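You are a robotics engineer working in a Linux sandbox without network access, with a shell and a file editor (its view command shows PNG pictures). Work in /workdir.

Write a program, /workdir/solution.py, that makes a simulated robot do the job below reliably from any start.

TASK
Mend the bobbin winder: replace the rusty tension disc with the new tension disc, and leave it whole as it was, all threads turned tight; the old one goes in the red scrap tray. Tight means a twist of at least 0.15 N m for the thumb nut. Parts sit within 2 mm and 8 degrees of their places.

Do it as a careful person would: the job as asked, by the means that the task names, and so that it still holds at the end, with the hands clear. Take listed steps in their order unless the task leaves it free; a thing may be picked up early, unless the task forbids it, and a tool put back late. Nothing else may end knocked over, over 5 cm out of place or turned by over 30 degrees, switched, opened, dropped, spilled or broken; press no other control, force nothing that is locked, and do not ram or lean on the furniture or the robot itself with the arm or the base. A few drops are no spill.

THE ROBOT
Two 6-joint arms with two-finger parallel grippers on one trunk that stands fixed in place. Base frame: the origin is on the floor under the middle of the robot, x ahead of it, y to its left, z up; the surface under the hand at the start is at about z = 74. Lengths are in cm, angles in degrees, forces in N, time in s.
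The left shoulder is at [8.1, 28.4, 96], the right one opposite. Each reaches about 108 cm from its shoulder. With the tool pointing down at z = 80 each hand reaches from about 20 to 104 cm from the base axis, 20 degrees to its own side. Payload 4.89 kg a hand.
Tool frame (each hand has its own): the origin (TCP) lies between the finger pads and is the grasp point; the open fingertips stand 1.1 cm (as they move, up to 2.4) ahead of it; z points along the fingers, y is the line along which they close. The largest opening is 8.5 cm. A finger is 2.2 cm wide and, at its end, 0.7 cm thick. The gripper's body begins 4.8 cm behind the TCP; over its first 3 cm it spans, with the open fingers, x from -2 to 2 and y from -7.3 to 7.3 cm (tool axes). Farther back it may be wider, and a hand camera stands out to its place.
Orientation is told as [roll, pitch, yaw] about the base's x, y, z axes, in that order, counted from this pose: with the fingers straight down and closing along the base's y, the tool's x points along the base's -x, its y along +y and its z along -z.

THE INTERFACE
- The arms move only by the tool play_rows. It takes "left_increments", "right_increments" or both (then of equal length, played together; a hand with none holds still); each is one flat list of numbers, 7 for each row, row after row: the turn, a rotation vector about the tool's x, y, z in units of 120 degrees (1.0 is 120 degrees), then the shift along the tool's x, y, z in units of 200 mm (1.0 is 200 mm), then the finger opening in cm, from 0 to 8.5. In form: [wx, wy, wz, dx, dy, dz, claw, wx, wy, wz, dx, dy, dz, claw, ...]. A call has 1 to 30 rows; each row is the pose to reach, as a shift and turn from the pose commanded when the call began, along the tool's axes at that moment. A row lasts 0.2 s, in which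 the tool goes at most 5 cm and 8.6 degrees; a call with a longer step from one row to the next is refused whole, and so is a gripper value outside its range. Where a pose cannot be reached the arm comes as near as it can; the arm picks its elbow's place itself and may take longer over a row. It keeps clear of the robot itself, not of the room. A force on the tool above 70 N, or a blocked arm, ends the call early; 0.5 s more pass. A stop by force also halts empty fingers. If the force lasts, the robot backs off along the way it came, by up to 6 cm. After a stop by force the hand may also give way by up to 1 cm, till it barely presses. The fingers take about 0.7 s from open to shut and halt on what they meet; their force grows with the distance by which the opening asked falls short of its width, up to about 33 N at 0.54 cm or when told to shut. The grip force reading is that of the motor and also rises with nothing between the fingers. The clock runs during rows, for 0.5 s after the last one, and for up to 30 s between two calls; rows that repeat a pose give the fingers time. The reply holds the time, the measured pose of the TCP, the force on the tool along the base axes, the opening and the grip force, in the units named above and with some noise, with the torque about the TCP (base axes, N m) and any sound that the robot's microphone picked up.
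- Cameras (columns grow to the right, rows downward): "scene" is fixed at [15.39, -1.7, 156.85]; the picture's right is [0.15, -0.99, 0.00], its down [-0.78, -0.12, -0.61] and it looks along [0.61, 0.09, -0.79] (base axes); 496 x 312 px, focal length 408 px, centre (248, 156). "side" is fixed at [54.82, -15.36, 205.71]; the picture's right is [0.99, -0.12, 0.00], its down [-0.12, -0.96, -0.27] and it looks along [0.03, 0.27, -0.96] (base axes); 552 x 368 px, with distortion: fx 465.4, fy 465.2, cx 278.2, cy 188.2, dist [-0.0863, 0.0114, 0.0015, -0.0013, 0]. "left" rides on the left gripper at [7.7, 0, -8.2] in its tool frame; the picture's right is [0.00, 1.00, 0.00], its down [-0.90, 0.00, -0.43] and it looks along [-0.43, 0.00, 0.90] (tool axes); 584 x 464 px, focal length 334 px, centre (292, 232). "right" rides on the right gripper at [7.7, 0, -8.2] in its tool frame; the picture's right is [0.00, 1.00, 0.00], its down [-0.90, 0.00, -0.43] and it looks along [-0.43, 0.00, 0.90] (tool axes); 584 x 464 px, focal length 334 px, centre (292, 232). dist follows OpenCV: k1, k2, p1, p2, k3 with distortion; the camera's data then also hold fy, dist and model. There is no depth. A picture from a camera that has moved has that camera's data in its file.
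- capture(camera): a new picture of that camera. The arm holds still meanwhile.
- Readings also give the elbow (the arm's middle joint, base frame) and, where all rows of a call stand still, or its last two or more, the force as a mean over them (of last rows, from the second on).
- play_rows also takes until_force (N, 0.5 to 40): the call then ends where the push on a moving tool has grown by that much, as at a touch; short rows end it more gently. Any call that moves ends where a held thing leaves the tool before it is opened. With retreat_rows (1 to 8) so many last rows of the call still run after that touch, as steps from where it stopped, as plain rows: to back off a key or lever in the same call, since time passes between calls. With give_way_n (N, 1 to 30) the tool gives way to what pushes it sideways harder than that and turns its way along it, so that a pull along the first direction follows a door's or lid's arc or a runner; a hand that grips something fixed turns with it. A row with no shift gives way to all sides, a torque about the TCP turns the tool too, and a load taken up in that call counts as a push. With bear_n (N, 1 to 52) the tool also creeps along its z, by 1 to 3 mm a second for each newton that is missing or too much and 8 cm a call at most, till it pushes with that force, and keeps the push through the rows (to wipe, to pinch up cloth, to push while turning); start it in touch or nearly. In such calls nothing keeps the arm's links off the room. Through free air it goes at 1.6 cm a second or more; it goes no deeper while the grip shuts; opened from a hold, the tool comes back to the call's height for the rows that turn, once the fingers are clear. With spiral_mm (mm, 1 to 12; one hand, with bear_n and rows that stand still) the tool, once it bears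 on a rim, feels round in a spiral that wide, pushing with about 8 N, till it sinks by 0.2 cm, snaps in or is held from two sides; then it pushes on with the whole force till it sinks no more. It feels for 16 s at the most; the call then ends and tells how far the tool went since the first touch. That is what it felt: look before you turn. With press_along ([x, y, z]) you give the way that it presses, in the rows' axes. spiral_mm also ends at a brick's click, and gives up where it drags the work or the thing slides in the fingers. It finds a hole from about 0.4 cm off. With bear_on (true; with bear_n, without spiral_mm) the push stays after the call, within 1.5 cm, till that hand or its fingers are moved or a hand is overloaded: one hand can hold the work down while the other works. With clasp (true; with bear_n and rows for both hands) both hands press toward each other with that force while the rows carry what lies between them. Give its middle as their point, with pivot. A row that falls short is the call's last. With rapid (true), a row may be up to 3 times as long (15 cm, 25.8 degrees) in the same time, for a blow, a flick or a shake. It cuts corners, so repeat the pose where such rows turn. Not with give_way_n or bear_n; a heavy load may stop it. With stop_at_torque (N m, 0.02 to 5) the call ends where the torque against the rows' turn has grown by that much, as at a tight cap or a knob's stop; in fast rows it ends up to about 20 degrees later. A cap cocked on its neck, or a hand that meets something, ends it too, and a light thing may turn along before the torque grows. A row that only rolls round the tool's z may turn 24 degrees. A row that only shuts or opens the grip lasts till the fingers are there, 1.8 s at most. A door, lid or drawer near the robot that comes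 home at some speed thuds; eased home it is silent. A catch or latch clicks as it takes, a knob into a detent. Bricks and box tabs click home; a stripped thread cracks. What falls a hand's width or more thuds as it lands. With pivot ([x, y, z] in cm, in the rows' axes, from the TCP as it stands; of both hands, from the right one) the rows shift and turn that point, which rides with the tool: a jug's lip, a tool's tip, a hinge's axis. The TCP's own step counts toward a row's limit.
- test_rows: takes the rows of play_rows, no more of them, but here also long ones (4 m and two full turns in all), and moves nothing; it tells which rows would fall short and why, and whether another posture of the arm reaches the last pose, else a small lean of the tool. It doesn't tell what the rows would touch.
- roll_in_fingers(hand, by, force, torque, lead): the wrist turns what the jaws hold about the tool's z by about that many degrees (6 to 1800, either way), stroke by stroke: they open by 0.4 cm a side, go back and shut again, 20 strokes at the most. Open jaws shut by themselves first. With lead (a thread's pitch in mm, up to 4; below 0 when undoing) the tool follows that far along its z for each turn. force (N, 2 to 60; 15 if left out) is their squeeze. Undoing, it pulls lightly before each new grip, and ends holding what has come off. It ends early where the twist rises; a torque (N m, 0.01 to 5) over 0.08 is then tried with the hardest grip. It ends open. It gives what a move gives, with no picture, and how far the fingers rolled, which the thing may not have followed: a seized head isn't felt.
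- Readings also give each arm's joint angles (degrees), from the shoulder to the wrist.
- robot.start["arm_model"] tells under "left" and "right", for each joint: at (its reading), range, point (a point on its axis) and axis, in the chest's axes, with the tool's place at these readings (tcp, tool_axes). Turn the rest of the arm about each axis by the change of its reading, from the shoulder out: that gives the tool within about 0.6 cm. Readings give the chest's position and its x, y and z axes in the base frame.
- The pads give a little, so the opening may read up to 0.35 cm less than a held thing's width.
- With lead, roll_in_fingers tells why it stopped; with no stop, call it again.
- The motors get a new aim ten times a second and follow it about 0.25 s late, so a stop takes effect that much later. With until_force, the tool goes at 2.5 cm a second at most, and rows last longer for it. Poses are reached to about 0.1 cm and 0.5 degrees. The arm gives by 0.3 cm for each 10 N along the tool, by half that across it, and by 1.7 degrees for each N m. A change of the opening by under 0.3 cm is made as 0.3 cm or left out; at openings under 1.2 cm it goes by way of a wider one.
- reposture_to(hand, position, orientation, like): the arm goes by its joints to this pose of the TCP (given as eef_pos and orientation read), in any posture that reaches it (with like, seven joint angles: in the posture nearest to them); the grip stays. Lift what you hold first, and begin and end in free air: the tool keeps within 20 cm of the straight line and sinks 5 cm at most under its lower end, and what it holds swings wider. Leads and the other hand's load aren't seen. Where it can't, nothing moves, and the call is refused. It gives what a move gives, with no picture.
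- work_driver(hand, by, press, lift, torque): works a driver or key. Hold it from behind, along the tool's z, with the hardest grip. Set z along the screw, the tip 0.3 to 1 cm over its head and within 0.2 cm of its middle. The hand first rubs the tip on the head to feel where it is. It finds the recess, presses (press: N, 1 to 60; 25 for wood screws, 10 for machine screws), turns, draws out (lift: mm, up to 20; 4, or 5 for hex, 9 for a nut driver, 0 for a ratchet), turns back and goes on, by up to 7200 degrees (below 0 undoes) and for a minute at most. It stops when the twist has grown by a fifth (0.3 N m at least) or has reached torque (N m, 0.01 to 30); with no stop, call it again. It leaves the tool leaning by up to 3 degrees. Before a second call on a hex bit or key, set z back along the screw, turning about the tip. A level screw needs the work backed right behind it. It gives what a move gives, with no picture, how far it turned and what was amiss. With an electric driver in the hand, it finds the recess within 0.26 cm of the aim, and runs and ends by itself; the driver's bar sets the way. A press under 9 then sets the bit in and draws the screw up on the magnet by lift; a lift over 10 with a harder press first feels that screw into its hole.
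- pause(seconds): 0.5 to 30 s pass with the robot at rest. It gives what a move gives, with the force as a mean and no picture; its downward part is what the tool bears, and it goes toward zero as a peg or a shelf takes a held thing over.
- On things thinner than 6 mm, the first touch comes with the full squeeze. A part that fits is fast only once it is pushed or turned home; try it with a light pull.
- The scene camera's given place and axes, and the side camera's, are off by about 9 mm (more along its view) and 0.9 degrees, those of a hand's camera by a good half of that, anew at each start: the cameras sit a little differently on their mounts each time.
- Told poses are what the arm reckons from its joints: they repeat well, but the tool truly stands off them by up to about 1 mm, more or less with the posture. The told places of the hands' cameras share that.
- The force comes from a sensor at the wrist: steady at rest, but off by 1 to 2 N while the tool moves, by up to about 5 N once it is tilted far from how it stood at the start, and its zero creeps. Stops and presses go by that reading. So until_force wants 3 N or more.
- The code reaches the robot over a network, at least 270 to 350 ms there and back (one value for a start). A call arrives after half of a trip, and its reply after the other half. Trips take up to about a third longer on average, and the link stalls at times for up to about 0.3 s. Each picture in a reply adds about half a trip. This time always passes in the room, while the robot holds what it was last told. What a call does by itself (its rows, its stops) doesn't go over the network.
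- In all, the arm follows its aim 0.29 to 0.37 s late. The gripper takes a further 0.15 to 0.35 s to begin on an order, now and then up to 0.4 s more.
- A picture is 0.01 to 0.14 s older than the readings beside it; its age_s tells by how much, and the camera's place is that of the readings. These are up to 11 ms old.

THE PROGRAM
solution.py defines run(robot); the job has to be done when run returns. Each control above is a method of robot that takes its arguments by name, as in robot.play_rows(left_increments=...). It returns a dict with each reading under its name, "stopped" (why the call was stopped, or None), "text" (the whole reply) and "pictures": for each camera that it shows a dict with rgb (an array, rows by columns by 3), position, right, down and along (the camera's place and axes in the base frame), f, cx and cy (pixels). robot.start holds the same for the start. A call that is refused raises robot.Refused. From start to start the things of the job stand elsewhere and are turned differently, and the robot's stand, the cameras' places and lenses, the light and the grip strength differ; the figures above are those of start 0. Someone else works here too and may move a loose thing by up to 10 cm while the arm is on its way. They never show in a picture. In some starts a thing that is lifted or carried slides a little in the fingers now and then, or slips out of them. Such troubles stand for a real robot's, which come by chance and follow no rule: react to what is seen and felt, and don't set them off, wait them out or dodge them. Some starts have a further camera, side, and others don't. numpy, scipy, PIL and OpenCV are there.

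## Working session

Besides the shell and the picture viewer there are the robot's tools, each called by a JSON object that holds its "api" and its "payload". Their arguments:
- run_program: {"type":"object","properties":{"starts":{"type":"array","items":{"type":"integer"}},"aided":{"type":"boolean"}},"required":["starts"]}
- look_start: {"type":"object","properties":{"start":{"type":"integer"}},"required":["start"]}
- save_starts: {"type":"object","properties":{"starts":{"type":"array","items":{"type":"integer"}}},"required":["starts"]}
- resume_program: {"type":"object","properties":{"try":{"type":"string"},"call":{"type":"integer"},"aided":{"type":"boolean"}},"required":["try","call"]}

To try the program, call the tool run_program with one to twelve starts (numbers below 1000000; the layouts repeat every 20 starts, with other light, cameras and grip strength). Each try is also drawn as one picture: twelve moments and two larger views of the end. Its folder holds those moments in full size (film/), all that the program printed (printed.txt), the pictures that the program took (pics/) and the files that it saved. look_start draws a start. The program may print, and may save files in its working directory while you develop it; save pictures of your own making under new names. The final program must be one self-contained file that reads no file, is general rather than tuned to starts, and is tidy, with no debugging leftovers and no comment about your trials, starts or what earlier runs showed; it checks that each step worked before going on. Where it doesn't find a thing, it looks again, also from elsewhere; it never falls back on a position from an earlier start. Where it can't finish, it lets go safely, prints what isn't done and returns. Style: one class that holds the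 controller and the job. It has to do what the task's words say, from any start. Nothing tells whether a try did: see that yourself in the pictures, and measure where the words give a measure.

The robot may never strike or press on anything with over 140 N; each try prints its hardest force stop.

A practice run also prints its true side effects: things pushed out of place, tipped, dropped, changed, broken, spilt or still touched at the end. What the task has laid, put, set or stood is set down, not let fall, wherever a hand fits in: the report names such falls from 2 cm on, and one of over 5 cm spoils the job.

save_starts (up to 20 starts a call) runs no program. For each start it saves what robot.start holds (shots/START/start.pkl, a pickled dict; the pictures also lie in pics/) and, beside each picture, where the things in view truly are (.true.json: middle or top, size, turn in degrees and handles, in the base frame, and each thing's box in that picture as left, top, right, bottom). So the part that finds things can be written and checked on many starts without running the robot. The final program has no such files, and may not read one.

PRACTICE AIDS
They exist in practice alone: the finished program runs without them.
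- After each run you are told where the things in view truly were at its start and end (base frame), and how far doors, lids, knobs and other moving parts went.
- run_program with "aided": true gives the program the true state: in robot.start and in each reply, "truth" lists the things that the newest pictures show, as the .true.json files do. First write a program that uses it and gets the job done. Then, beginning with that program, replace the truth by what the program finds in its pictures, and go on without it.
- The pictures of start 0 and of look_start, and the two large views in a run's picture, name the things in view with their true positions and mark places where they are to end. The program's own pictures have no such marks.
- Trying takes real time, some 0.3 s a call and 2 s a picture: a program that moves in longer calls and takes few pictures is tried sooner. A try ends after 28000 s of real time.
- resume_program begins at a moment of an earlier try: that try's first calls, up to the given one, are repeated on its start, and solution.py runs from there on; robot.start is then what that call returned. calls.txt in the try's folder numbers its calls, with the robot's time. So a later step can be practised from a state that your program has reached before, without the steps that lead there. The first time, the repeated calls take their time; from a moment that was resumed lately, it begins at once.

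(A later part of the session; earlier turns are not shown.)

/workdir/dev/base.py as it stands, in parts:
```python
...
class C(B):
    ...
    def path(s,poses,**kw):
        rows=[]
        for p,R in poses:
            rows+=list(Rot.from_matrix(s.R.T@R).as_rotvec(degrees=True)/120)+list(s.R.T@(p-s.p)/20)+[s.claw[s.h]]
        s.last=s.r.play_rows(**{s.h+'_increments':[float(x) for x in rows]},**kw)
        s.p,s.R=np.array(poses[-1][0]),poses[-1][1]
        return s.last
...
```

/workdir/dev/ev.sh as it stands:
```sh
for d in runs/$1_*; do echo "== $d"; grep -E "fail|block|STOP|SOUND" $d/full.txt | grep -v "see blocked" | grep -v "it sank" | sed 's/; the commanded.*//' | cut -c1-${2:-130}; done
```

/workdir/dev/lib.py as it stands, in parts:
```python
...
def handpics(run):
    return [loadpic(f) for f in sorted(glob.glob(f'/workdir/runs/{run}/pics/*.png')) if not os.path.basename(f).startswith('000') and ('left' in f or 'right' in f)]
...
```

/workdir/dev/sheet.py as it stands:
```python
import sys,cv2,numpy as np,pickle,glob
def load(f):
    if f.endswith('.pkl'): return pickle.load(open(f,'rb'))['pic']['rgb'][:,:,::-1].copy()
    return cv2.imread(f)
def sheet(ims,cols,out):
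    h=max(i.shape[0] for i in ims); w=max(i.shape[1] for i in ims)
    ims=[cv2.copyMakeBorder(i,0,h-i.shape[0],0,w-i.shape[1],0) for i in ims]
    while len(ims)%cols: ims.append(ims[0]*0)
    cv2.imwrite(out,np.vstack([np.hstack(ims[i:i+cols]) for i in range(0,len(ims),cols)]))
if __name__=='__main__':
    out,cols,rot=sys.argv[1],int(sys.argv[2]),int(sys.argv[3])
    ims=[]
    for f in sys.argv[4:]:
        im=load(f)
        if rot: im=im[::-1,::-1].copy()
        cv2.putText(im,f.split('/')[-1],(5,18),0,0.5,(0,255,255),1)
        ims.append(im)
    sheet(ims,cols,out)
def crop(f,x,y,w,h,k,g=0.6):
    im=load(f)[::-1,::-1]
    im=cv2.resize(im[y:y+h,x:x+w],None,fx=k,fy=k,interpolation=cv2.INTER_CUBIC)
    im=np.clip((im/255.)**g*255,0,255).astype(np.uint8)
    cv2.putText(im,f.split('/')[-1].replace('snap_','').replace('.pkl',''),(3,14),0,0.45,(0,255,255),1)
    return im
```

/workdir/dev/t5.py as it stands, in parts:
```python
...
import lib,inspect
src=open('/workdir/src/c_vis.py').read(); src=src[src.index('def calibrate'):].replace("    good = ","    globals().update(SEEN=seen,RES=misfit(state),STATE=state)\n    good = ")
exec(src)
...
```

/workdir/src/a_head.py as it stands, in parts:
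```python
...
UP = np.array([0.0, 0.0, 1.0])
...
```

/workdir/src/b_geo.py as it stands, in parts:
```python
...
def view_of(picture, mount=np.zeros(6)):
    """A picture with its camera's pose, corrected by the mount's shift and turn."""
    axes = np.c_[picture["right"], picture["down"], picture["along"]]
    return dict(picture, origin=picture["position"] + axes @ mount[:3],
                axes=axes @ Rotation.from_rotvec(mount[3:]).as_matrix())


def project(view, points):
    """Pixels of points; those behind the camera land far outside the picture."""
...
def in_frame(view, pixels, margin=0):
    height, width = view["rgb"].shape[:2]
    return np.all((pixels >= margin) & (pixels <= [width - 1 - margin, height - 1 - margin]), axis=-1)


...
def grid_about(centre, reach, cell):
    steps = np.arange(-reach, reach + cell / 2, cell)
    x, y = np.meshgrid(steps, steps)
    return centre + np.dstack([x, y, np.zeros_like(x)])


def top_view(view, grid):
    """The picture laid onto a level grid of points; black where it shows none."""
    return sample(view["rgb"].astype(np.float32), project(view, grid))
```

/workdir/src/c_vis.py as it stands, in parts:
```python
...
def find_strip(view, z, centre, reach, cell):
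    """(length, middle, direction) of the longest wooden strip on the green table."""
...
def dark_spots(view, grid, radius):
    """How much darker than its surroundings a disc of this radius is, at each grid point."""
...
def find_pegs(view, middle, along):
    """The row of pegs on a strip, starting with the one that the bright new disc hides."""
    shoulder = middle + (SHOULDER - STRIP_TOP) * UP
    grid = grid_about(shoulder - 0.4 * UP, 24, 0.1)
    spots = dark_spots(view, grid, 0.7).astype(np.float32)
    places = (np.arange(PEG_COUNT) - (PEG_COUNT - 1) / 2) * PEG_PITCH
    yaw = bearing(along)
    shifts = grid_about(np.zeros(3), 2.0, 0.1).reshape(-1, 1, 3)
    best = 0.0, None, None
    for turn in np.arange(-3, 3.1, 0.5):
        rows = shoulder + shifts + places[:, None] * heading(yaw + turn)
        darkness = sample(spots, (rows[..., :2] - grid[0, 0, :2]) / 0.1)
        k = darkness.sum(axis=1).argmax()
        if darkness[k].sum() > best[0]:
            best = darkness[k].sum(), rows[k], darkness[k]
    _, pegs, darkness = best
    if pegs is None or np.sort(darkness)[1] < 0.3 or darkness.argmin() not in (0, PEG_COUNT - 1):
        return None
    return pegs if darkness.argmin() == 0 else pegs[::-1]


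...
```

{"api": "run_program", "payload": {"starts": [100,101,102,103,104,105,106,107,108,109,111,115]}}

```text
start 100: the program ran to its end; ended at 1225 s after 509 calls; force stops 0; side effects: none; picture: runs/017_start100/film.png
truly, at the start (base frame, cm): tension disc middle [48.6, 5.4, 75.9], turned -135.0 degrees; tension disc middle [73.4, 11.2, 82.0], turned -135.0 degrees; brass washer middle [73.4, 11.2, 82.8], turned -135.0 degrees; tension spring middle [73.4, 11.2, 83.7], turned -135.0 degrees; thumb nut middle [73.4, 11.2, 85.1], turned -135.0 degrees; rusty tension disc middle [73.4, 11.2, 81.7], turned -135.0 degrees; red scrap tray top [54.0, -3.3, 74.4], turned -29.0 degrees; scrap tray middle [54.0, -3.3, 75.2], turned -119.0 degrees; winder leaflet middle [78.3, -7.8, 87.3], turned -134.0 degrees
truly, at the end (base frame, cm): tension disc middle [73.4, 11.2, 81.7], turned -135.0 degrees; tension disc middle [73.4, 11.2, 82.0], turned -135.0 degrees; brass washer middle [73.4, 11.2, 82.8], turned -135.0 degrees; tension spring middle [73.5, 11.2, 83.7], turned -137.0 degrees; thumb nut middle [73.4, 11.2, 85.1], turned 132.0 degrees; rusty tension disc middle [53.8, -3.3, 74.6], turned -135.0 degrees; red scrap tray top [54.0, -3.3, 74.4], turned -29.0 degrees; winder leaflet middle [78.3, -7.8, 87.3], turned -134.0 degrees; scrap tray middle [54.0, -3.3, 75.2], turned -119.0 degrees
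done 1224.4

start 101: the program ran to its end; ended at 1107 s after 440 calls; force stops 0; side effects: none; picture: runs/017_start101/film.png
truly, at the start (base frame, cm): tension disc middle [48.6, 5.4, 75.9], turned -135.0 degrees; tension disc middle [73.4, 11.2, 82.0], turned -135.0 degrees; brass washer middle [73.4, 11.2, 82.8], turned -135.0 degrees; tension spring middle [73.4, 11.2, 83.7], turned -135.0 degrees; thumb nut middle [73.4, 11.2, 85.1], turned -135.0 degrees; rusty tension disc middle [73.4, 11.2, 81.7], turned -135.0 degrees; red scrap tray top [53.3, -2.9, 74.4], turned -38.0 degrees; scrap tray middle [53.3, -2.9, 75.2], turned -128.0 degrees; winder leaflet middle [87.7, -8.3, 87.3], turned -130.0 degrees
truly, at the end (base frame, cm): 
done 1106.5

start 102: the program ran to its end; ended at 1171 s after 456 calls; force stops 0; side effects: none; picture: runs/017_start102/film.png
truly, at the start (base frame, cm): tension disc middle [38.2, -20.5, 75.9], turned 180.0 degrees; tension disc middle [59.8, -34.0, 82.0], turned 180.0 degrees; brass washer middle [59.8, -34.0, 82.8], turned 180.0 degrees; tension spring middle [59.8, -34.0, 83.7], turned 180.0 degrees; thumb nut middle [59.8, -34.0, 85.1], turned 180.0 degrees; rusty tension disc middle [59.8, -34.0, 81.7], turned 180.0 degrees; red scrap tray top [33.3, -37.9, 74.4], turned -79.0 degrees; winder leaflet middle [58.5, -60.7, 87.3], turned 176.0 degrees; scrap tray middle [33.3, -37.9, 75.2], turned -169.0 degrees
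truly, at the end (base frame, cm): tension disc middle [59.8, -34.0, 81.7], turned 180.0 degrees; tension disc middle [59.8, -34.0, 82.0], turned 180.0 degrees; brass washer middle [59.7, -34.0, 82.8], turned 174.0 degrees; tension spring middle [59.8, -34.0, 83.7], turned 178.0 degrees; thumb nut middle [59.8, -34.0, 85.1], turned 86.0 degrees; rusty tension disc middle [33.1, -38.0, 74.6], turned 179.0 degrees; red scrap tray top [33.3, -37.9, 74.4], turned -79.0 degrees; winder leaflet middle [58.5, -60.7, 87.3], turned 176.0 degrees; scrap tray middle [33.3, -37.9, 75.2], turned -169.0 degrees
done 1170.3

start 103: the program ran to its end; ended at 810 s after 348 calls; force stops 1, the hardest at 70 N; side effects: none; picture: runs/017_start103/film.png
truly, at the start (base frame, cm): tension disc middle [41.5, 5.4, 75.9], turned -135.0 degrees; tension disc middle [66.3, 11.2, 82.0], turned -135.0 degrees; brass washer middle [66.3, 11.2, 82.8], turned -135.0 degrees; tension spring middle [66.3, 11.2, 83.7], turned -135.0 degrees; thumb nut middle [66.3, 11.2, 85.1], turned -135.0 degrees; rusty tension disc middle [66.3, 11.2, 81.7], turned -135.0 degrees; red scrap tray top [52.4, -7.4, 74.4], turned -56.0 degrees; scrap tray middle [52.4, -7.4, 75.2], turned -146.0 degrees; winder leaflet middle [78.7, -9.4, 87.3], turned -142.0 degrees
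truly, at the end (base frame, cm): 
FAILED 808.6 lost new disc

start 104: the program ran to its end; ended at 1255 s after 518 calls; force stops 0; side effects: none; picture: runs/017_start104/film.png
truly, at the start (base frame, cm): tension disc middle [45.0, 1.9, 75.9], turned -135.0 degrees; tension disc middle [69.9, 7.6, 82.0], turned -135.0 degrees; brass washer middle [69.9, 7.6, 82.8], turned -135.0 degrees; tension spring middle [69.9, 7.6, 83.7], turned -135.0 degrees; thumb nut middle [69.9, 7.6, 85.1], turned -135.0 degrees; red scrap tray top [52.7, -9.9, 74.4], turned -39.0 degrees; winder leaflet middle [83.4, -6.8, 87.3], turned -137.0 degrees; scrap tray middle [52.7, -9.9, 75.2], turned -129.0 degrees
truly, at the end (base frame, cm): 
done 1254.0

start 105: the program ran to its end; ended at 366 s after 94 calls; force stops 0; side effects: none; picture: runs/017_start105/film.png
truly, at the start (base frame, cm): tension disc middle [52.1, 9.0, 75.9], turned -135.0 degrees; tension disc middle [76.9, 14.7, 82.0], turned -135.0 degrees; brass washer middle [76.9, 14.7, 82.8], turned -135.0 degrees; tension spring middle [76.9, 14.7, 83.7], turned -135.0 degrees; thumb nut middle [76.9, 14.7, 85.1], turned -135.0 degrees; rusty tension disc middle [76.9, 14.7, 81.7], turned -135.0 degrees; red scrap tray top [56.8, -0.4, 74.4], turned -29.0 degrees; scrap tray middle [56.8, -0.4, 75.2], turned -119.0 degrees
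truly, at the end (base frame, cm): tension disc middle [52.1, 9.0, 75.9], turned -135.0 degrees; tension disc middle [76.9, 14.7, 82.0], turned -135.0 degrees; brass washer middle [76.9, 14.7, 82.8], turned -135.0 degrees; tension spring middle [76.9, 14.7, 83.7], turned -135.0 degrees; thumb nut middle [87.4, 14.7, 75.2], turned 132.0 degrees; rusty tension disc middle [76.9, 14.7, 81.7], turned -135.0 degrees; red scrap tray top [56.8, -0.4, 74.4], turned -29.0 degrees; winder leaflet middle [95.2, 7.2, 87.3], turned -130.0 degrees; scrap tray middle [56.8, -0.4, 75.2], turned -119.0 degrees
FAILED 364.7 lost thumb nut

start 106: the program ran to its end; ended at 1220 s after 468 calls; force stops 0; side effects: none; picture: runs/017_start106/film.png
truly, at the start (base frame, cm): tension disc middle [48.6, 5.4, 75.9], turned -135.0 degrees; tension disc middle [73.4, 11.2, 82.0], turned -135.0 degrees; felt washer middle [73.4, 11.2, 82.4], turned -135.0 degrees; brass washer middle [73.4, 11.2, 82.8], turned -135.0 degrees; tension spring middle [73.4, 11.2, 83.7], turned -135.0 degrees; thumb nut middle [73.4, 11.2, 85.1], turned -135.0 degrees; rusty tension disc middle [73.4, 11.2, 81.7], turned -135.0 degrees; red scrap tray top [57.6, -5.4, 74.4], turned -59.0 degrees; scrap tray middle [57.6, -5.4, 75.2], turned -149.0 degrees
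truly, at the end (base frame, cm): tension disc middle [73.4, 11.1, 81.7], turned -136.0 degrees; tension disc middle [73.4, 11.1, 82.0], turned -137.0 degrees; brass washer middle [73.4, 11.1, 82.8], turned -127.0 degrees; tension spring middle [73.3, 11.2, 83.7], turned -134.0 degrees; thumb nut middle [73.4, 11.2, 85.1], turned 132.0 degrees; rusty tension disc middle [57.3, -5.6, 74.6], turned -136.0 degrees; red scrap tray top [57.6, -5.4, 74.4], turned -59.0 degrees; scrap tray middle [57.6, -5.4, 75.2], turned -149.0 degrees; winder leaflet middle [88.3, -12.6, 87.3], turned -139.0 degrees
done 1218.8

start 107: the program ran to its end; ended at 1218 s after 476 calls; force stops 0; side effects: none; picture: runs/017_start107/film.png
truly, at the start (base frame, cm): tension disc middle [45.0, 1.9, 75.9], turned -135.0 degrees; tension disc middle [69.9, 7.6, 82.0], turned -135.0 degrees; brass washer middle [69.9, 7.6, 82.8], turned -135.0 degrees; tension spring middle [69.9, 7.6, 83.7], turned -135.0 degrees; thumb nut middle [69.9, 7.6, 85.1], turned -135.0 degrees; rusty tension disc middle [69.9, 7.6, 81.7], turned -135.0 degrees; red scrap tray top [49.7, -8.8, 74.4], turned -56.0 degrees; winder leaflet middle [75.0, -12.9, 87.3], turned -133.0 degrees; scrap tray middle [49.7, -8.8, 75.2], turned -146.0 degrees
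truly, at the end (base frame, cm): tension disc middle [69.9, 7.6, 81.7], turned -135.0 degrees; tension disc middle [69.9, 7.6, 82.0], turned -136.0 degrees; brass washer middle [69.9, 7.6, 82.8], turned -134.0 degrees; tension spring middle [69.9, 7.7, 83.7], turned -136.0 degrees; thumb nut middle [69.9, 7.6, 85.1], turned 136.0 degrees; rusty tension disc middle [49.6, -8.8, 74.6], turned -119.0 degrees; red scrap tray top [49.7, -8.8, 74.4], turned -56.0 degrees; winder leaflet middle [75.0, -12.9, 87.3], turned -133.0 degrees; scrap tray middle [49.7, -8.8, 75.2], turned -146.0 degrees
done 1217.2

start 108: the program ran to its end; ended at 1156 s after 435 calls; force stops 0; side effects: none; picture: runs/017_start108/film.png
truly, at the start (base frame, cm): tension disc middle [45.0, 1.9, 75.9], turned -135.0 degrees; tension disc middle [69.9, 7.6, 82.0], turned -135.0 degrees; brass washer middle [69.9, 7.6, 82.8], turned -135.0 degrees; tension spring middle [69.9, 7.6, 83.7], turned -135.0 degrees; thumb nut middle [69.9, 7.6, 85.1], turned -135.0 degrees; rusty tension disc middle [69.9, 7.6, 81.7], turned -135.0 degrees; red scrap tray top [50.8, -4.7, 74.4], turned -45.0 degrees; winder leaflet middle [81.0, -12.5, 87.3], turned -132.0 degrees; scrap tray middle [50.8, -4.7, 75.2], turned -135.0 degrees
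truly, at the end (base frame, cm): tension disc middle [69.9, 7.7, 81.7], turned -135.0 degrees; tension disc middle [69.9, 7.6, 82.0], turned -135.0 degrees; brass washer middle [69.9, 7.6, 82.8], turned -134.0 degrees; tension spring middle [69.9, 7.7, 83.7], turned -135.0 degrees; thumb nut middle [69.9, 7.6, 85.1], turned 131.0 degrees; rusty tension disc middle [50.6, -4.8, 74.6], turned -135.0 degrees; red scrap tray top [50.8, -4.7, 74.4], turned -45.0 degrees; scrap tray middle [50.8, -4.7, 75.2], turned -135.0 degrees; winder leaflet middle [81.0, -12.5, 87.3], turned -132.0 degrees
done 1155.0

start 109: the program ran to its end; ended at 401 s after 102 calls; force stops 0; side effects: none; picture: runs/017_start109/film.png
truly, at the start (base frame, cm): tension disc middle [45.0, 9.0, 75.9], turned -135.0 degrees; tension disc middle [69.9, 14.7, 82.0], turned -135.0 degrees; brass washer middle [69.9, 14.7, 82.8], turned -135.0 degrees; tension spring middle [69.9, 14.7, 83.7], turned -135.0 degrees; thumb nut middle [69.9, 14.7, 85.1], turned -135.0 degrees; rusty tension disc middle [69.9, 14.7, 81.7], turned -135.0 degrees; red scrap tray top [52.2, -4.4, 74.4], turned -65.0 degrees; scrap tray middle [52.2, -4.4, 75.2], turned -155.0 degrees
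truly, at the end (base frame, cm): tension disc middle [45.0, 9.0, 75.9], turned -135.0 degrees; thumb nut middle [66.6, 21.4, 74.7], turned -174.0 degrees; red scrap tray top [52.2, -4.4, 74.4], turned -65.0 degrees; scrap tray middle [52.2, -4.4, 75.2], turned -155.0 degrees; winder leaflet middle [88.7, -0.9, 87.3], turned -119.0 degrees
FAILED 399.7 lost thumb nut

start 111: the program ran to its end; ended at 1139 s after 424 calls; force stops 0; side effects: none; picture: runs/017_start111/film.png
truly, at the start (base frame, cm): tension disc middle [45.0, 1.9, 75.9], turned -135.0 degrees; tension disc middle [69.9, 7.6, 82.0], turned -135.0 degrees; brass washer middle [69.9, 7.6, 82.8], turned -135.0 degrees; tension spring middle [69.9, 7.6, 83.7], turned -135.0 degrees; thumb nut middle [69.9, 7.6, 85.1], turned -135.0 degrees; rusty tension disc middle [69.9, 7.6, 81.7], turned -135.0 degrees; red scrap tray top [58.3, -16.8, 74.4], turned -29.0 degrees; scrap tray middle [58.3, -16.8, 75.2], turned -119.0 degrees
truly, at the end (base frame, cm): tension disc middle [69.8, 7.6, 81.7], turned -135.0 degrees; tension disc middle [69.9, 7.6, 82.0], turned -136.0 degrees; brass washer middle [69.8, 7.6, 82.8], turned -139.0 degrees; tension spring middle [69.8, 7.6, 83.7], turned -135.0 degrees; thumb nut middle [69.9, 7.6, 85.1], turned 130.0 degrees; rusty tension disc middle [57.9, -17.1, 74.6], turned -136.0 degrees; red scrap tray top [58.3, -16.8, 74.4], turned -29.0 degrees; winder leaflet middle [88.0, -2.2, 87.3], turned -129.0 degrees; scrap tray middle [58.3, -16.8, 75.2], turned -119.0 degrees
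done 1138.1

start 115: the program ran to its end; ended at 1224 s after 475 calls; force stops 0; side effects: none; picture: runs/017_start115/film.png
truly, at the start (base frame, cm): tension disc middle [45.0, 1.9, 75.9], turned -135.0 degrees; tension disc middle [69.9, 7.6, 82.0], turned -135.0 degrees; brass washer middle [69.9, 7.6, 82.8], turned -135.0 degrees; tension spring middle [69.9, 7.6, 83.7], turned -135.0 degrees; thumb nut middle [69.9, 7.6, 85.1], turned -135.0 degrees; rusty tension disc middle [69.9, 7.6, 81.7], turned -135.0 degrees; red scrap tray top [59.7, -12.9, 74.4], turned -16.0 degrees; scrap tray middle [59.7, -12.9, 75.2], turned -106.0 degrees; winder leaflet middle [89.6, 0.4, 87.3], turned -135.0 degrees
truly, at the end (base frame, cm): tension disc middle [69.8, 7.7, 81.7], turned -135.0 degrees; tension disc middle [69.9, 7.6, 82.0], turned -140.0 degrees; brass washer middle [69.8, 7.6, 82.8], turned -135.0 degrees; tension spring middle [69.9, 7.6, 83.7], turned -135.0 degrees; thumb nut middle [69.9, 7.6, 85.1], turned 134.0 degrees; rusty tension disc middle [59.5, -13.1, 74.6], turned -134.0 degrees; red scrap tray top [59.7, -12.9, 74.4], turned -16.0 degrees; winder leaflet middle [89.6, 0.4, 87.3], turned -135.0 degrees; scrap tray middle [59.7, -12.9, 75.2], turned -106.0 degrees
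done 1223.5
```

```bash
cd /workdir; sh dev/ev.sh 017 170
```

```text
== runs/017_start100
570 failed cling upper disc: e +0.00 +0.00 up -0.00 F [-1.  0.  1.] gap 2.6 yaw -43 
812 blocked felt washer: e +0.01 -0.02 up +0.09 F [-1.  0.  1.] gap 2.0 yaw -43 stopped in row 4 
== runs/017_start101
== runs/017_start102
== runs/017_start103
539 failed cling upper disc: e +0.00 +0.00 up -0.00 F [1. 2. 0.] gap 2.6 yaw -45 
558 failed cling upper disc: e +0.00 +0.00 up -0.00 F [-1.  0. -1.] gap 2.6 yaw -45 
590 failed cling upper disc: e +0.00 +0.00 up -0.00 F [ 1. -1.  0.] gap 2.6 yaw -45 
618 failed cling upper disc: e +0.00 +0.00 up -0.00 F [-0.  1. -1.] gap 2.6 yaw -45 
  STOP 619.7 [66.4 11.1 82. ] 3.59 stopped in row 1 (left hand): the force on the tool passed its limit at 70 N (the readings are from after the stop)
  STOP 634.2 [66.2 10.9 82.1] 1.76 stopped in row 2 (left hand): the held thing left the tool
634 failed hold upper disc: e +0.00 +0.00 up -0.00 F [-3. -2.  1.] gap 1.76 yaw -45 stopped in row 2 (left hand): the held thing left the tool
758 failed: locate new disc: e +0.00 +0.00 up -0.00 F [-1.  0. -1.] gap 1.99 yaw -45 
    see failed []
== runs/017_start104
480 failed cling felt washer: e +0.00 +0.00 up -0.00 F [-0. -0. -1.] gap 2.01 yaw -45 
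498 failed cling felt washer: e +0.00 +0.00 up -0.00 F [-0.  0. -1.] gap 2.01 yaw -45 
  STOP 510.8 [70.   7.8 82.6] 1.39 stopped in row 2 (left hand): the held thing left the tool
511 failed hold felt washer: e +0.00 +0.00 up -0.00 F [ 1.  1. -1.] gap 1.39 yaw -45 stopped in row 2 (left hand): the held thing left the tool
  STOP 533.9 [69.9  7.7 84.6] 1.33 stopped in row 8 (left hand): the held thing left the tool
534 failed hold felt washer: e +0.00 +0.00 up -0.00 F [ 0. -0. -2.] gap 1.33 yaw -45 stopped in row 8 (left hand): the held thing left the tool
562 failed cling felt washer: e +0.00 +0.00 up -0.00 F [-0. -0. -1.] gap 2.01 yaw -45 stopped in row 3 
== runs/017_start105
  STOP 327.1 [76.2 25.7 77.7] 0.92 stopped in row 5 (left hand): the held thing left the tool
327 failed: locate thumb nut: e +0.00 +0.00 up -0.00 F [ 0. -1.  1.] gap 0.92 yaw -45 stopped in row 5 (left hand): the held thing left the tool
    see failed []
== runs/017_start106
580 failed cling upper disc: e +0.00 +0.00 up -0.00 F [-1.  3.  2.] gap 2.59 yaw -45 
== runs/017_start107
768 blocked upper disc: e +0.03 -0.02 up +0.07 F [ 1. -1.  0.] gap 2.6 yaw -45 stopped in row 4 
826 blocked felt washer: e +0.03 +0.02 up +0.06 F [-0. -1.  1.] gap 2.0 yaw -45 stopped in row 4 
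== runs/017_start108
== runs/017_start109
  STOP 364.3 [65.4 29.3 77.7] 1.76 stopped in row 4 (left hand): the held thing left the tool
364 failed: locate thumb nut: e +0.00 +0.00 up -0.00 F [-1. -1.  0.] gap 1.76 yaw -45 stopped in row 4 (left hand): the held thing left the tool
    see failed []
== runs/017_start111
== runs/017_start115
513 failed cling felt washer: e +0.00 +0.00 up -0.00 F [-0. -0. -0.] gap 2.0 yaw -45 
```

```bash
cd /workdir; sed -n '/^5[0-9][0-9] grip upper/,$p' runs/017_start103/full.txt | grep -v "^    see" | cut -c1-170; echo; sed -n '/grip felt/,/grip upper/p' runs/017_start104/full.txt | grep -v "^    see" | cut -c1-150 | head -24; grep -h "nut top" runs/017_*/full.txt | cut -c1-30; cat dev/lib.py dev/t7.py
```

```text
531 grip upper disc: e -0.02 +0.04 up +0.03 F [-1.  1. -1.] gap 2.6 yaw -45 
539 failed cling upper disc: e +0.00 +0.00 up -0.00 F [1. 2. 0.] gap 2.6 yaw -45 
551 grip upper disc: e +0.04 -0.00 up -0.01 F [-1.  0. -1.] gap 2.6 yaw -45 
558 failed cling upper disc: e +0.00 +0.00 up -0.00 F [-1.  0. -1.] gap 2.6 yaw -45 
581 grip upper disc: e -0.08 +0.01 up -0.02 F [-1. -0. -1.] gap 2.6 yaw -45 
590 failed cling upper disc: e +0.00 +0.00 up -0.00 F [ 1. -1.  0.] gap 2.6 yaw -45 
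611 grip upper disc: e +0.03 +0.03 up -0.03 F [-1.  0. -1.] gap 2.6 yaw -45 
618 failed cling upper disc: e +0.00 +0.00 up -0.00 F [-0.  1. -1.] gap 2.6 yaw -45 
  STOP 619.7 [66.4 11.1 82. ] 3.59 stopped in row 1 (left hand): the force on the tool passed its limit at 70 N (the readings are from after the stop); the commanded pose
  STOP 634.2 [66.2 10.9 82.1] 1.76 stopped in row 2 (left hand): the held thing left the tool; the commanded pose is now the measured one
634 grip upper disc: e -0.02 -0.26 up +0.25 F [-3. -2.  1.] gap 1.76 yaw -45 stopped in row 2 (left hand): the held thing left the tool; the commanded pose is now the mea
634 failed hold upper disc: e +0.00 +0.00 up -0.00 F [-3. -2.  1.] gap 1.76 yaw -45 stopped in row 2 (left hand): the held thing left the tool; the commanded pose is now 
656 grip upper disc: e -0.02 +0.04 up -0.00 F [-1.  0. -0.] gap 2.6 yaw -45 
688 threaded upper disc: e +0.00 -0.04 up +0.49 F [-1.  0. -0.] gap 2.6 yaw -45 stopped in row 4 
707 grip rusty disc: e +0.00 -0.00 up +0.01 F [-1.  0. -0.] gap 2.6 yaw -45 
728 tray: e +0.00 -0.03 up +0.01 F [-1. -0. -1.] gap 2.6 yaw -45 stopped in row 4 
758 grip new disc: e -0.02 +0.02 up +0.04 F [-1.  0. -1.] gap 1.99 yaw -45 
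758 failed: locate new disc: e +0.00 +0.00 up -0.00 F [-1.  0. -1.] gap 1.99 yaw -45 
777 grip new disc: e -0.02 +0.00 up -0.01 F [-1.  0. -0.] gap 1.99 yaw -45 
807 grip new disc: e -0.06 +0.00 up -0.04 F [-1.  0. -1.] gap 1.99 yaw -45 

473 grip felt washer: e +0.03 -0.01 up -0.01 F [ 0. -1. -1.] gap 2.01 yaw -45 
480 failed cling felt washer: e +0.00 +0.00 up -0.00 F [-0. -0. -1.] gap 2.01 yaw -45 
491 grip felt washer: e -0.03 +0.01 up -0.01 F [-0. -0. -1.] gap 2.01 yaw -45 
498 failed cling felt washer: e +0.00 +0.00 up -0.00 F [-0.  0. -1.] gap 2.01 yaw -45 
  STOP 510.8 [70.   7.8 82.6] 1.39 stopped in row 2 (left hand): the held thing left the tool; the commanded pose is now the measured one
511 grip felt washer: e -0.04 +0.16 up +0.23 F [ 1.  1. -1.] gap 1.39 yaw -45 stopped in row 2 (left hand): the held thing left the tool; the commande
511 failed hold felt washer: e +0.00 +0.00 up -0.00 F [ 1.  1. -1.] gap 1.39 yaw -45 stopped in row 2 (left hand): the held thing left the tool; the c
532 grip felt washer: e -0.06 -0.01 up +0.03 F [ 0. -0. -1.] gap 2.01 yaw -45 
  STOP 533.9 [69.9  7.7 84.6] 1.33 stopped in row 8 (left hand): the held thing left the tool; the commanded pose is now the measured one
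534 failed hold felt washer: e +0.00 +0.00 up -0.00 F [ 0. -0. -2.] gap 1.33 yaw -45 stopped in row 8 (left hand): the held thing left the tool; the c
554 grip felt washer: e -0.02 +0.01 up +0.07 F [-0. -0. -1.] gap 2.01 yaw -45 
562 failed cling felt washer: e +0.00 +0.00 up -0.00 F [-0. -0. -1.] gap 2.01 yaw -45 stopped in row 3 
574 grip felt washer: e -0.02 +0.01 up -0.02 F [-0. -0. -1.] gap 2.01 yaw -45 
603 threaded felt washer: e -0.01 +0.03 up +0.43 F [-0. -0. -0.] gap 2.01 yaw -45 stopped in row 3 
622 grip upper disc: e +0.04 +0.00 up +0.07 F [ 0. -1. -1.] gap 2.6 yaw -45 
808 grip felt washer: e -0.03 -0.02 up +0.00 F [ 0. -1. -2.] gap 2.01 yaw -45 
832 threaded felt washer: e -0.02 -0.02 up +0.01 F [ 0. -1. -2.] gap 2.01 yaw -45 
859 grip brass washer: e -0.09 +0.00 up -0.04 F [ 1. -0. -2.] gap 2.28 yaw -45 
890 threaded brass washer: e -0.03 -0.01 up -0.03 F [ 0. -0. -1.] gap 2.28 yaw -45 
917 grip spring: e -0.00 +0.03 up +0.02 F [ 0. -1. -2.] gap 1.84 yaw -45 
949 threaded spring: e +0.07 +0.00 up +0.03 F [ 0. -1. -1.] gap 1.84 yaw -45 
975 grip thumb nut: e +0.00 -0.03 up +0.07 F [ 1. -1. -2.] gap 2.48 yaw -45 
999 threaded thumb nut: e -0.01 -0.04 up +0.51 F [ 1. -1. -1.] gap 2.48 yaw -45 stopped in row 4 
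1047 roll: e -0.05 -0.04 up -0.06 F [ 1. -0. -2.] gap 3.81 yaw -45 
1219 nut top -0.01: e +0.00 +0
1101 nut top 0.02: e +0.00 +0.
1164 nut top 0.03: e +0.00 +0.
1248 nut top 0.02: e +0.00 +0.
1213 nut top 0.01: e +0.00 +0.
1211 nut top -0.01: e +0.00 +0
1149 nut top 0.01: e +0.00 +0.
1132 nut top -0.01: e +0.00 +0
1217 nut top 0.03: e +0.00 +0.
import glob,json,sys,pickle,time,os
sys.path.insert(0,'/workdir/dev')
from sheet import sheet
exec(''.join(open(f).read() for f in sorted(glob.glob('/workdir/src/*.py'))))
np.set_printoptions(suppress=True,linewidth=200)
def loadpic(f):
    p={k:(np.array(v) if isinstance(v,list) else v) for k,v in json.load(open(f[:-4]+'.json')).items()}
    p['rgb']=cv2.imread(f)[:,:,::-1].copy(); p['file']=f; return p
def handpics(run):
    return [loadpic(f) for f in sorted(glob.glob(f'/workdir/runs/{run}/pics/*.png')) if not os.path.basename(f).startswith('000') and ('left' in f or 'right' in f)]
def zoom(view,centre,half=40,k=4,marks=(),label='',gamma=.6):
    c=np.round(project(view,centre)).astype(int)
    im=cv2.getRectSubPix(np.ascontiguousarray(view['rgb']),(2*half+1,2*half+1),(float(c[0]),float(c[1])))
    im=cv2.resize(im,None,fx=k,fy=k,interpolation=cv2.INTER_CUBIC); im=np.ascontiguousarray((255*(im/255.)**gamma).astype('u1')[:,:,::-1])
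    for m,col in marks:
        for q in (np.reshape(m,(-1,2))-c+half+.5)*k-.5: cv2.circle(im,(int(round(q[0])),int(round(q[1]))),1,col,-1)
    im=np.ascontiguousarray(im[::-1,::-1]); cv2.putText(im,label,(3,14),0,.45,(0,255,255),1); return im
def snaps(run):
    J=json.load(open(f'/workdir/runs/{run}/log.json')); P=handpics(run); out=[]; k=0
    for e in J['log']:
        while k<len(P) and not np.allclose(P[k]['position'],e['pos'],atol=1e-3): k+=1
        if k==len(P): break
        e=dict(e,view=view_of(P[k],np.array(e.get('mount',J['mount']))),tip=np.array(e['tip']),axes=np.array(e['axes']),nut=np.array(J['nut']),pegs=np.array(J['pegs']),yaw=J['yaw'],run=run); k+=1; out.append(e)
    return out
from lib import *
ims=[]
for run in sys.argv[2:]:
  for e in snaps(run):
    if any(e['tag'].startswith(t) for t in sys.argv[1].split(',')):
        c=e['tip']-1.0*UP
        if e['tag'].startswith('on post') or e['tag']=='end': c=e['nut']-3*UP
        if e['tag'].startswith('on peg'): c=e['tip']-3*UP
        ims.append(zoom(e['view'],c,52,3,(),e['tag']))
sheet(ims,6,'/workdir/v/a.png')
```

```bash
cd /workdir/dev; python3 t7.py "lifted upper,on peg upper,lifted rusty,in tray,failed" 017_start103; cp ../v/a.png ../v/b.png; python3 t7.py "lifted felt,on peg felt" 017_start104 017_start115
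```

```text
(no output)
```

View /workdir/v/b.png

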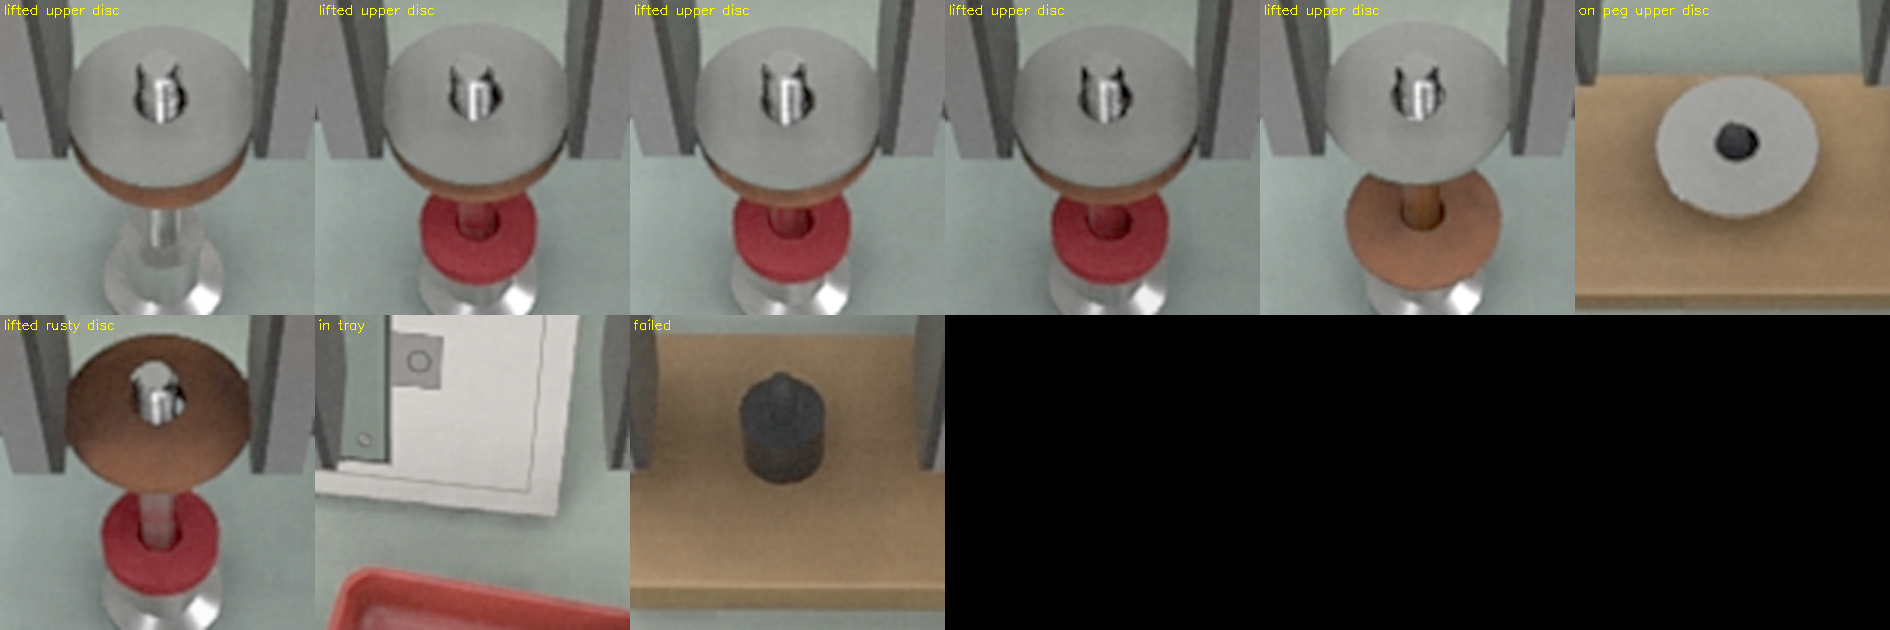

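View /workdir/v/a.png

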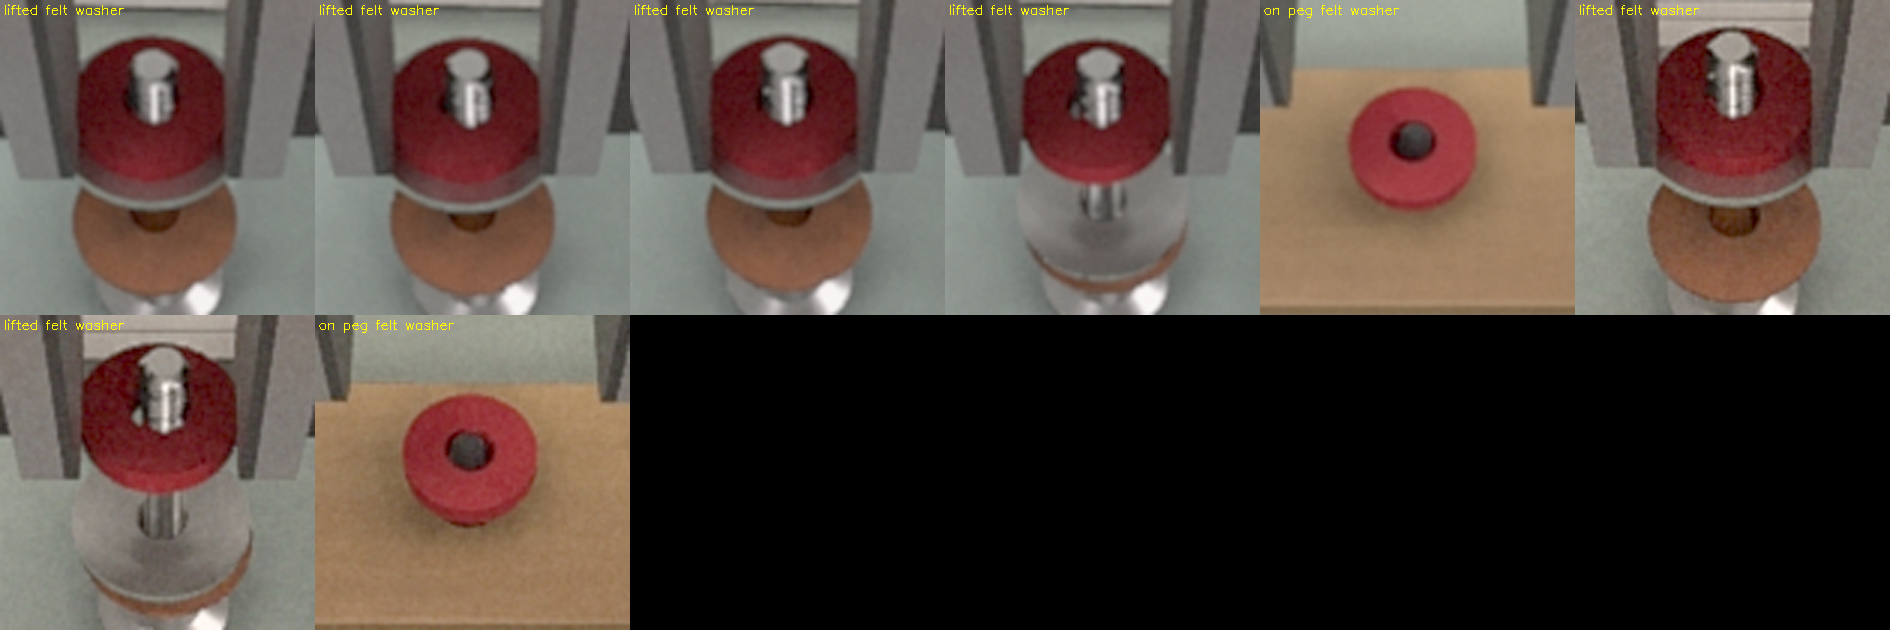

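```bash
cd /workdir/dev; cat > t12.py <<'E'
from lib import *
run=sys.argv[1]; J=json.load(open(f'../runs/{run}/log.json')); pegs=np.array(J['pegs'])
ims=[]
for p in handpics(run):
    v=view_of(p,np.array(J['mount']))
    if in_frame(v,project(v,pegs[0]),10):
        g=grid_about(pegs[0]-.9*UP,12,.08); im=np.ascontiguousarray(top_view(v,g).astype('u1')[::-1,:,::-1]); cv2.putText(im,os.path.basename(p['file']),(3,14),0,.45,(0,255,255),1); ims.append(im)
sheet(ims[-18:],6,'/workdir/v/a.png')
E
python3 t12.py 017_start103; ls ../runs/017_start103/pics | tail -3
```

```text
387_left.png
388_scene.json
388_scene.png
```

View /workdir/v/a.png

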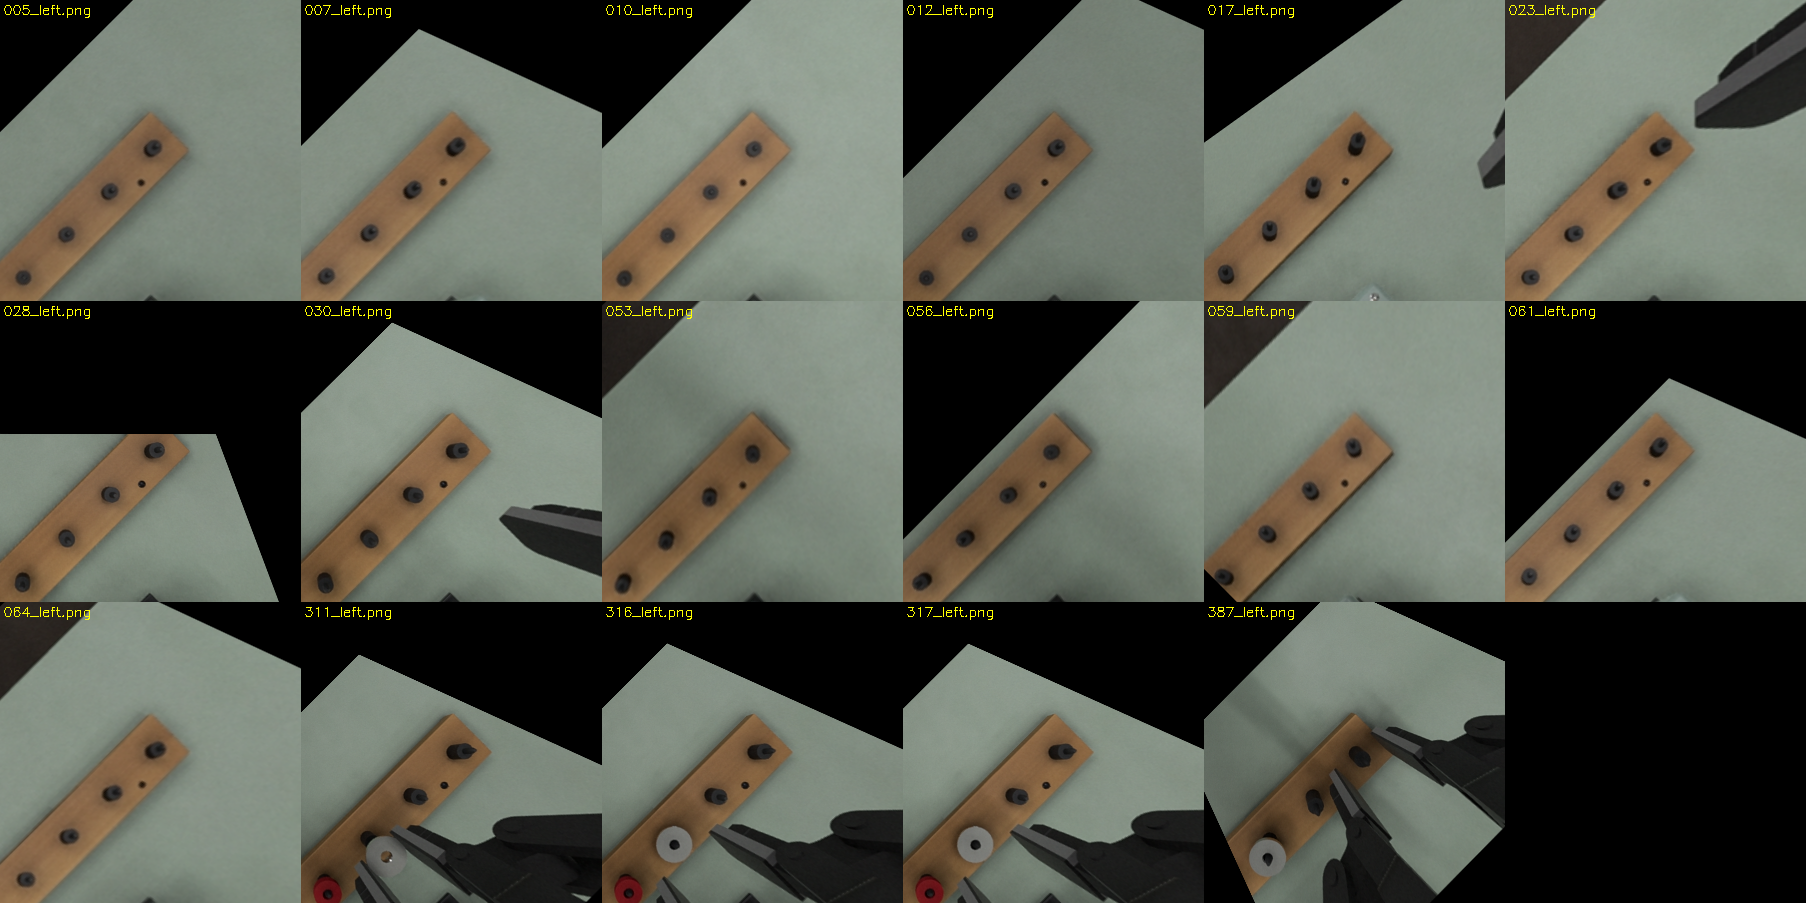

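```bash
cd /workdir/dev; cat > t13.py <<'E'
from lib import *
run=sys.argv[1]; J=json.load(open(f'../runs/{run}/log.json')); pegs=np.array(J['pegs'])
ims=[]
for p in handpics(run)[:3]:
    v=view_of(p)
    g=grid_about(pegs.mean(0)-.9*UP,22,.08); im=np.ascontiguousarray(top_view(v,g).astype('u1')[::-1,:,::-1]); ims.append(im)
    s=find_strip(v,74.8,pegs.mean(0),40,.2); print(s[0]); q=find_pegs(v,*s[1:]); print(q if q is None else q[0])
    print([(dark_spots(v,grid_about(k-.4*UP,3,.1),.7)[25:36,25:36].max()).round(2) for k in pegs])
sheet(ims,3,'/workdir/v/a.png')
E
python3 t13.py 017_start103
```

```text
37.05239486694336
[66.04053965 28.83644278 75.7       ]
[np.float32(0.57), np.float32(0.52), np.float32(0.44), np.float32(0.4), np.float32(0.37), np.float32(0.37), np.float32(0.33), np.float32(0.11)]
37.052398681640625
[42.18175872  4.87765487 75.7       ]
[np.float32(0.6), np.float32(0.63), np.float32(0.57), np.float32(0.51), np.float32(0.43), np.float32(0.36), np.float32(0.34), np.float32(0.35)]
37.052398681640625
None
[np.float32(0.42), np.float32(0.37), np.float32(0.35), np.float32(0.32), np.float32(0.31), np.float32(0.24), np.float32(0.18), np.float32(-0.03)]
```

View /workdir/v/a.png

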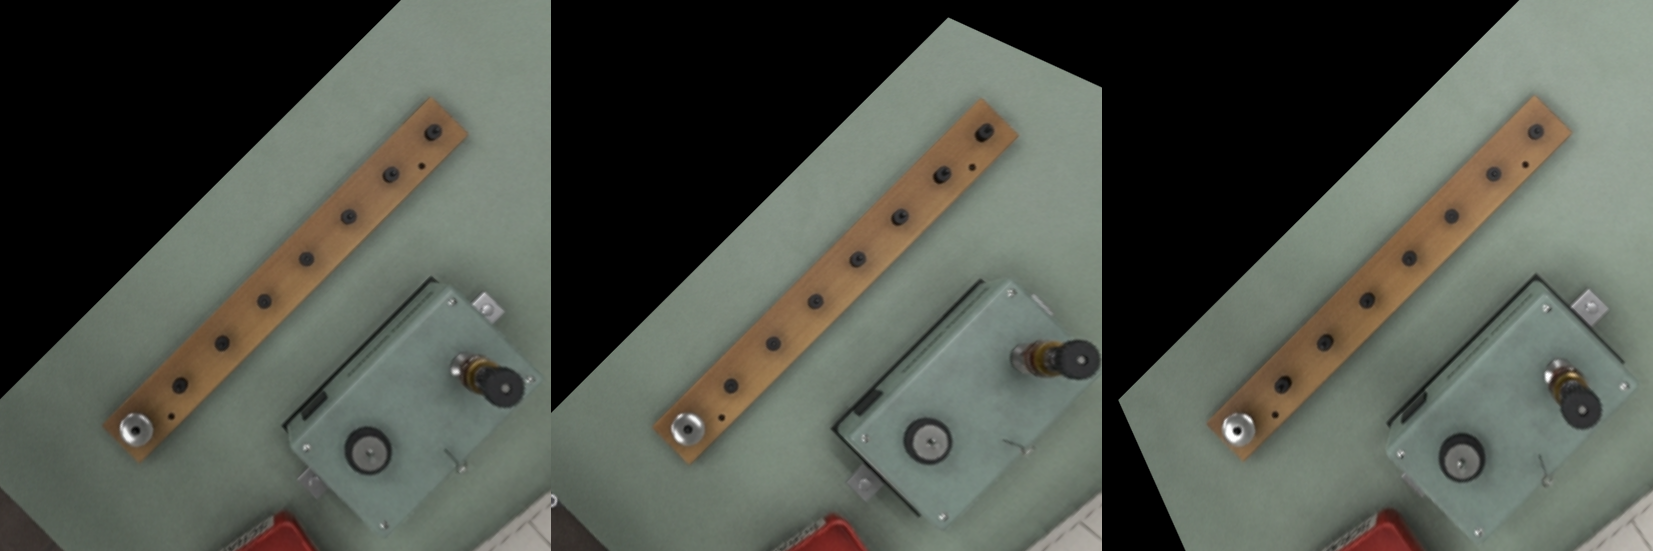

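```bash
cd /workdir/dev; cat > t14.py <<'E'
from lib import *
src=open('/workdir/src/c_vis.py').read().replace("    _, pegs, darkness = best\n","    _, pegs, darkness = best; print(darkness.round(2), pegs[[0,-1]].round(1))\n")
exec(src)
run=sys.argv[1]; J=json.load(open(f'../runs/{run}/log.json')); pegs=np.array(J['pegs']); print(pegs[[0,-1]])
for p in handpics(run)[:3]:
    v=view_of(p); s=find_strip(v,74.8,pegs.mean(0),40,.2); print(s); q=find_pegs(v,*s[1:]); print(q if q is None else q[0])
E
python3 t14.py 017_start103
```

```text
[[65.24860994 29.12836905 75.62001828]
 [41.47368676  5.3857275  75.62001828]]
(37.05239486694336, array([53.96114731, 16.65704727, 74.8       ]), array([0.70710669, 0.70710688, 0.        ]))
[0.31 0.57 0.58 0.52 0.46 0.41 0.35 0.28] [[42.3  5.1 75.7]
 [66.  28.8 75.7]]
[66.04053965 28.83644278 75.7       ]
(37.052398681640625, array([53.86115265, 16.5570488 , 74.8       ]), array([0.70710678, 0.70710678, 0.        ]))
[0.4  0.45 0.46 0.53 0.55 0.51 0.49 0.41] [[42.2  4.9 75.7]
 [65.9 28.6 75.7]]
[42.18175872  4.87765487 75.7       ]
(37.052398681640625, array([54.16114807, 16.85704803, 74.8       ]), array([0.70710678, 0.70710678, 0.        ]))
[0.18 0.62 0.64 0.65 0.51 0.38 0.3  0.23] [[42.5  5.3 75.7]
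 [66.2 29.  75.7]]
None
```

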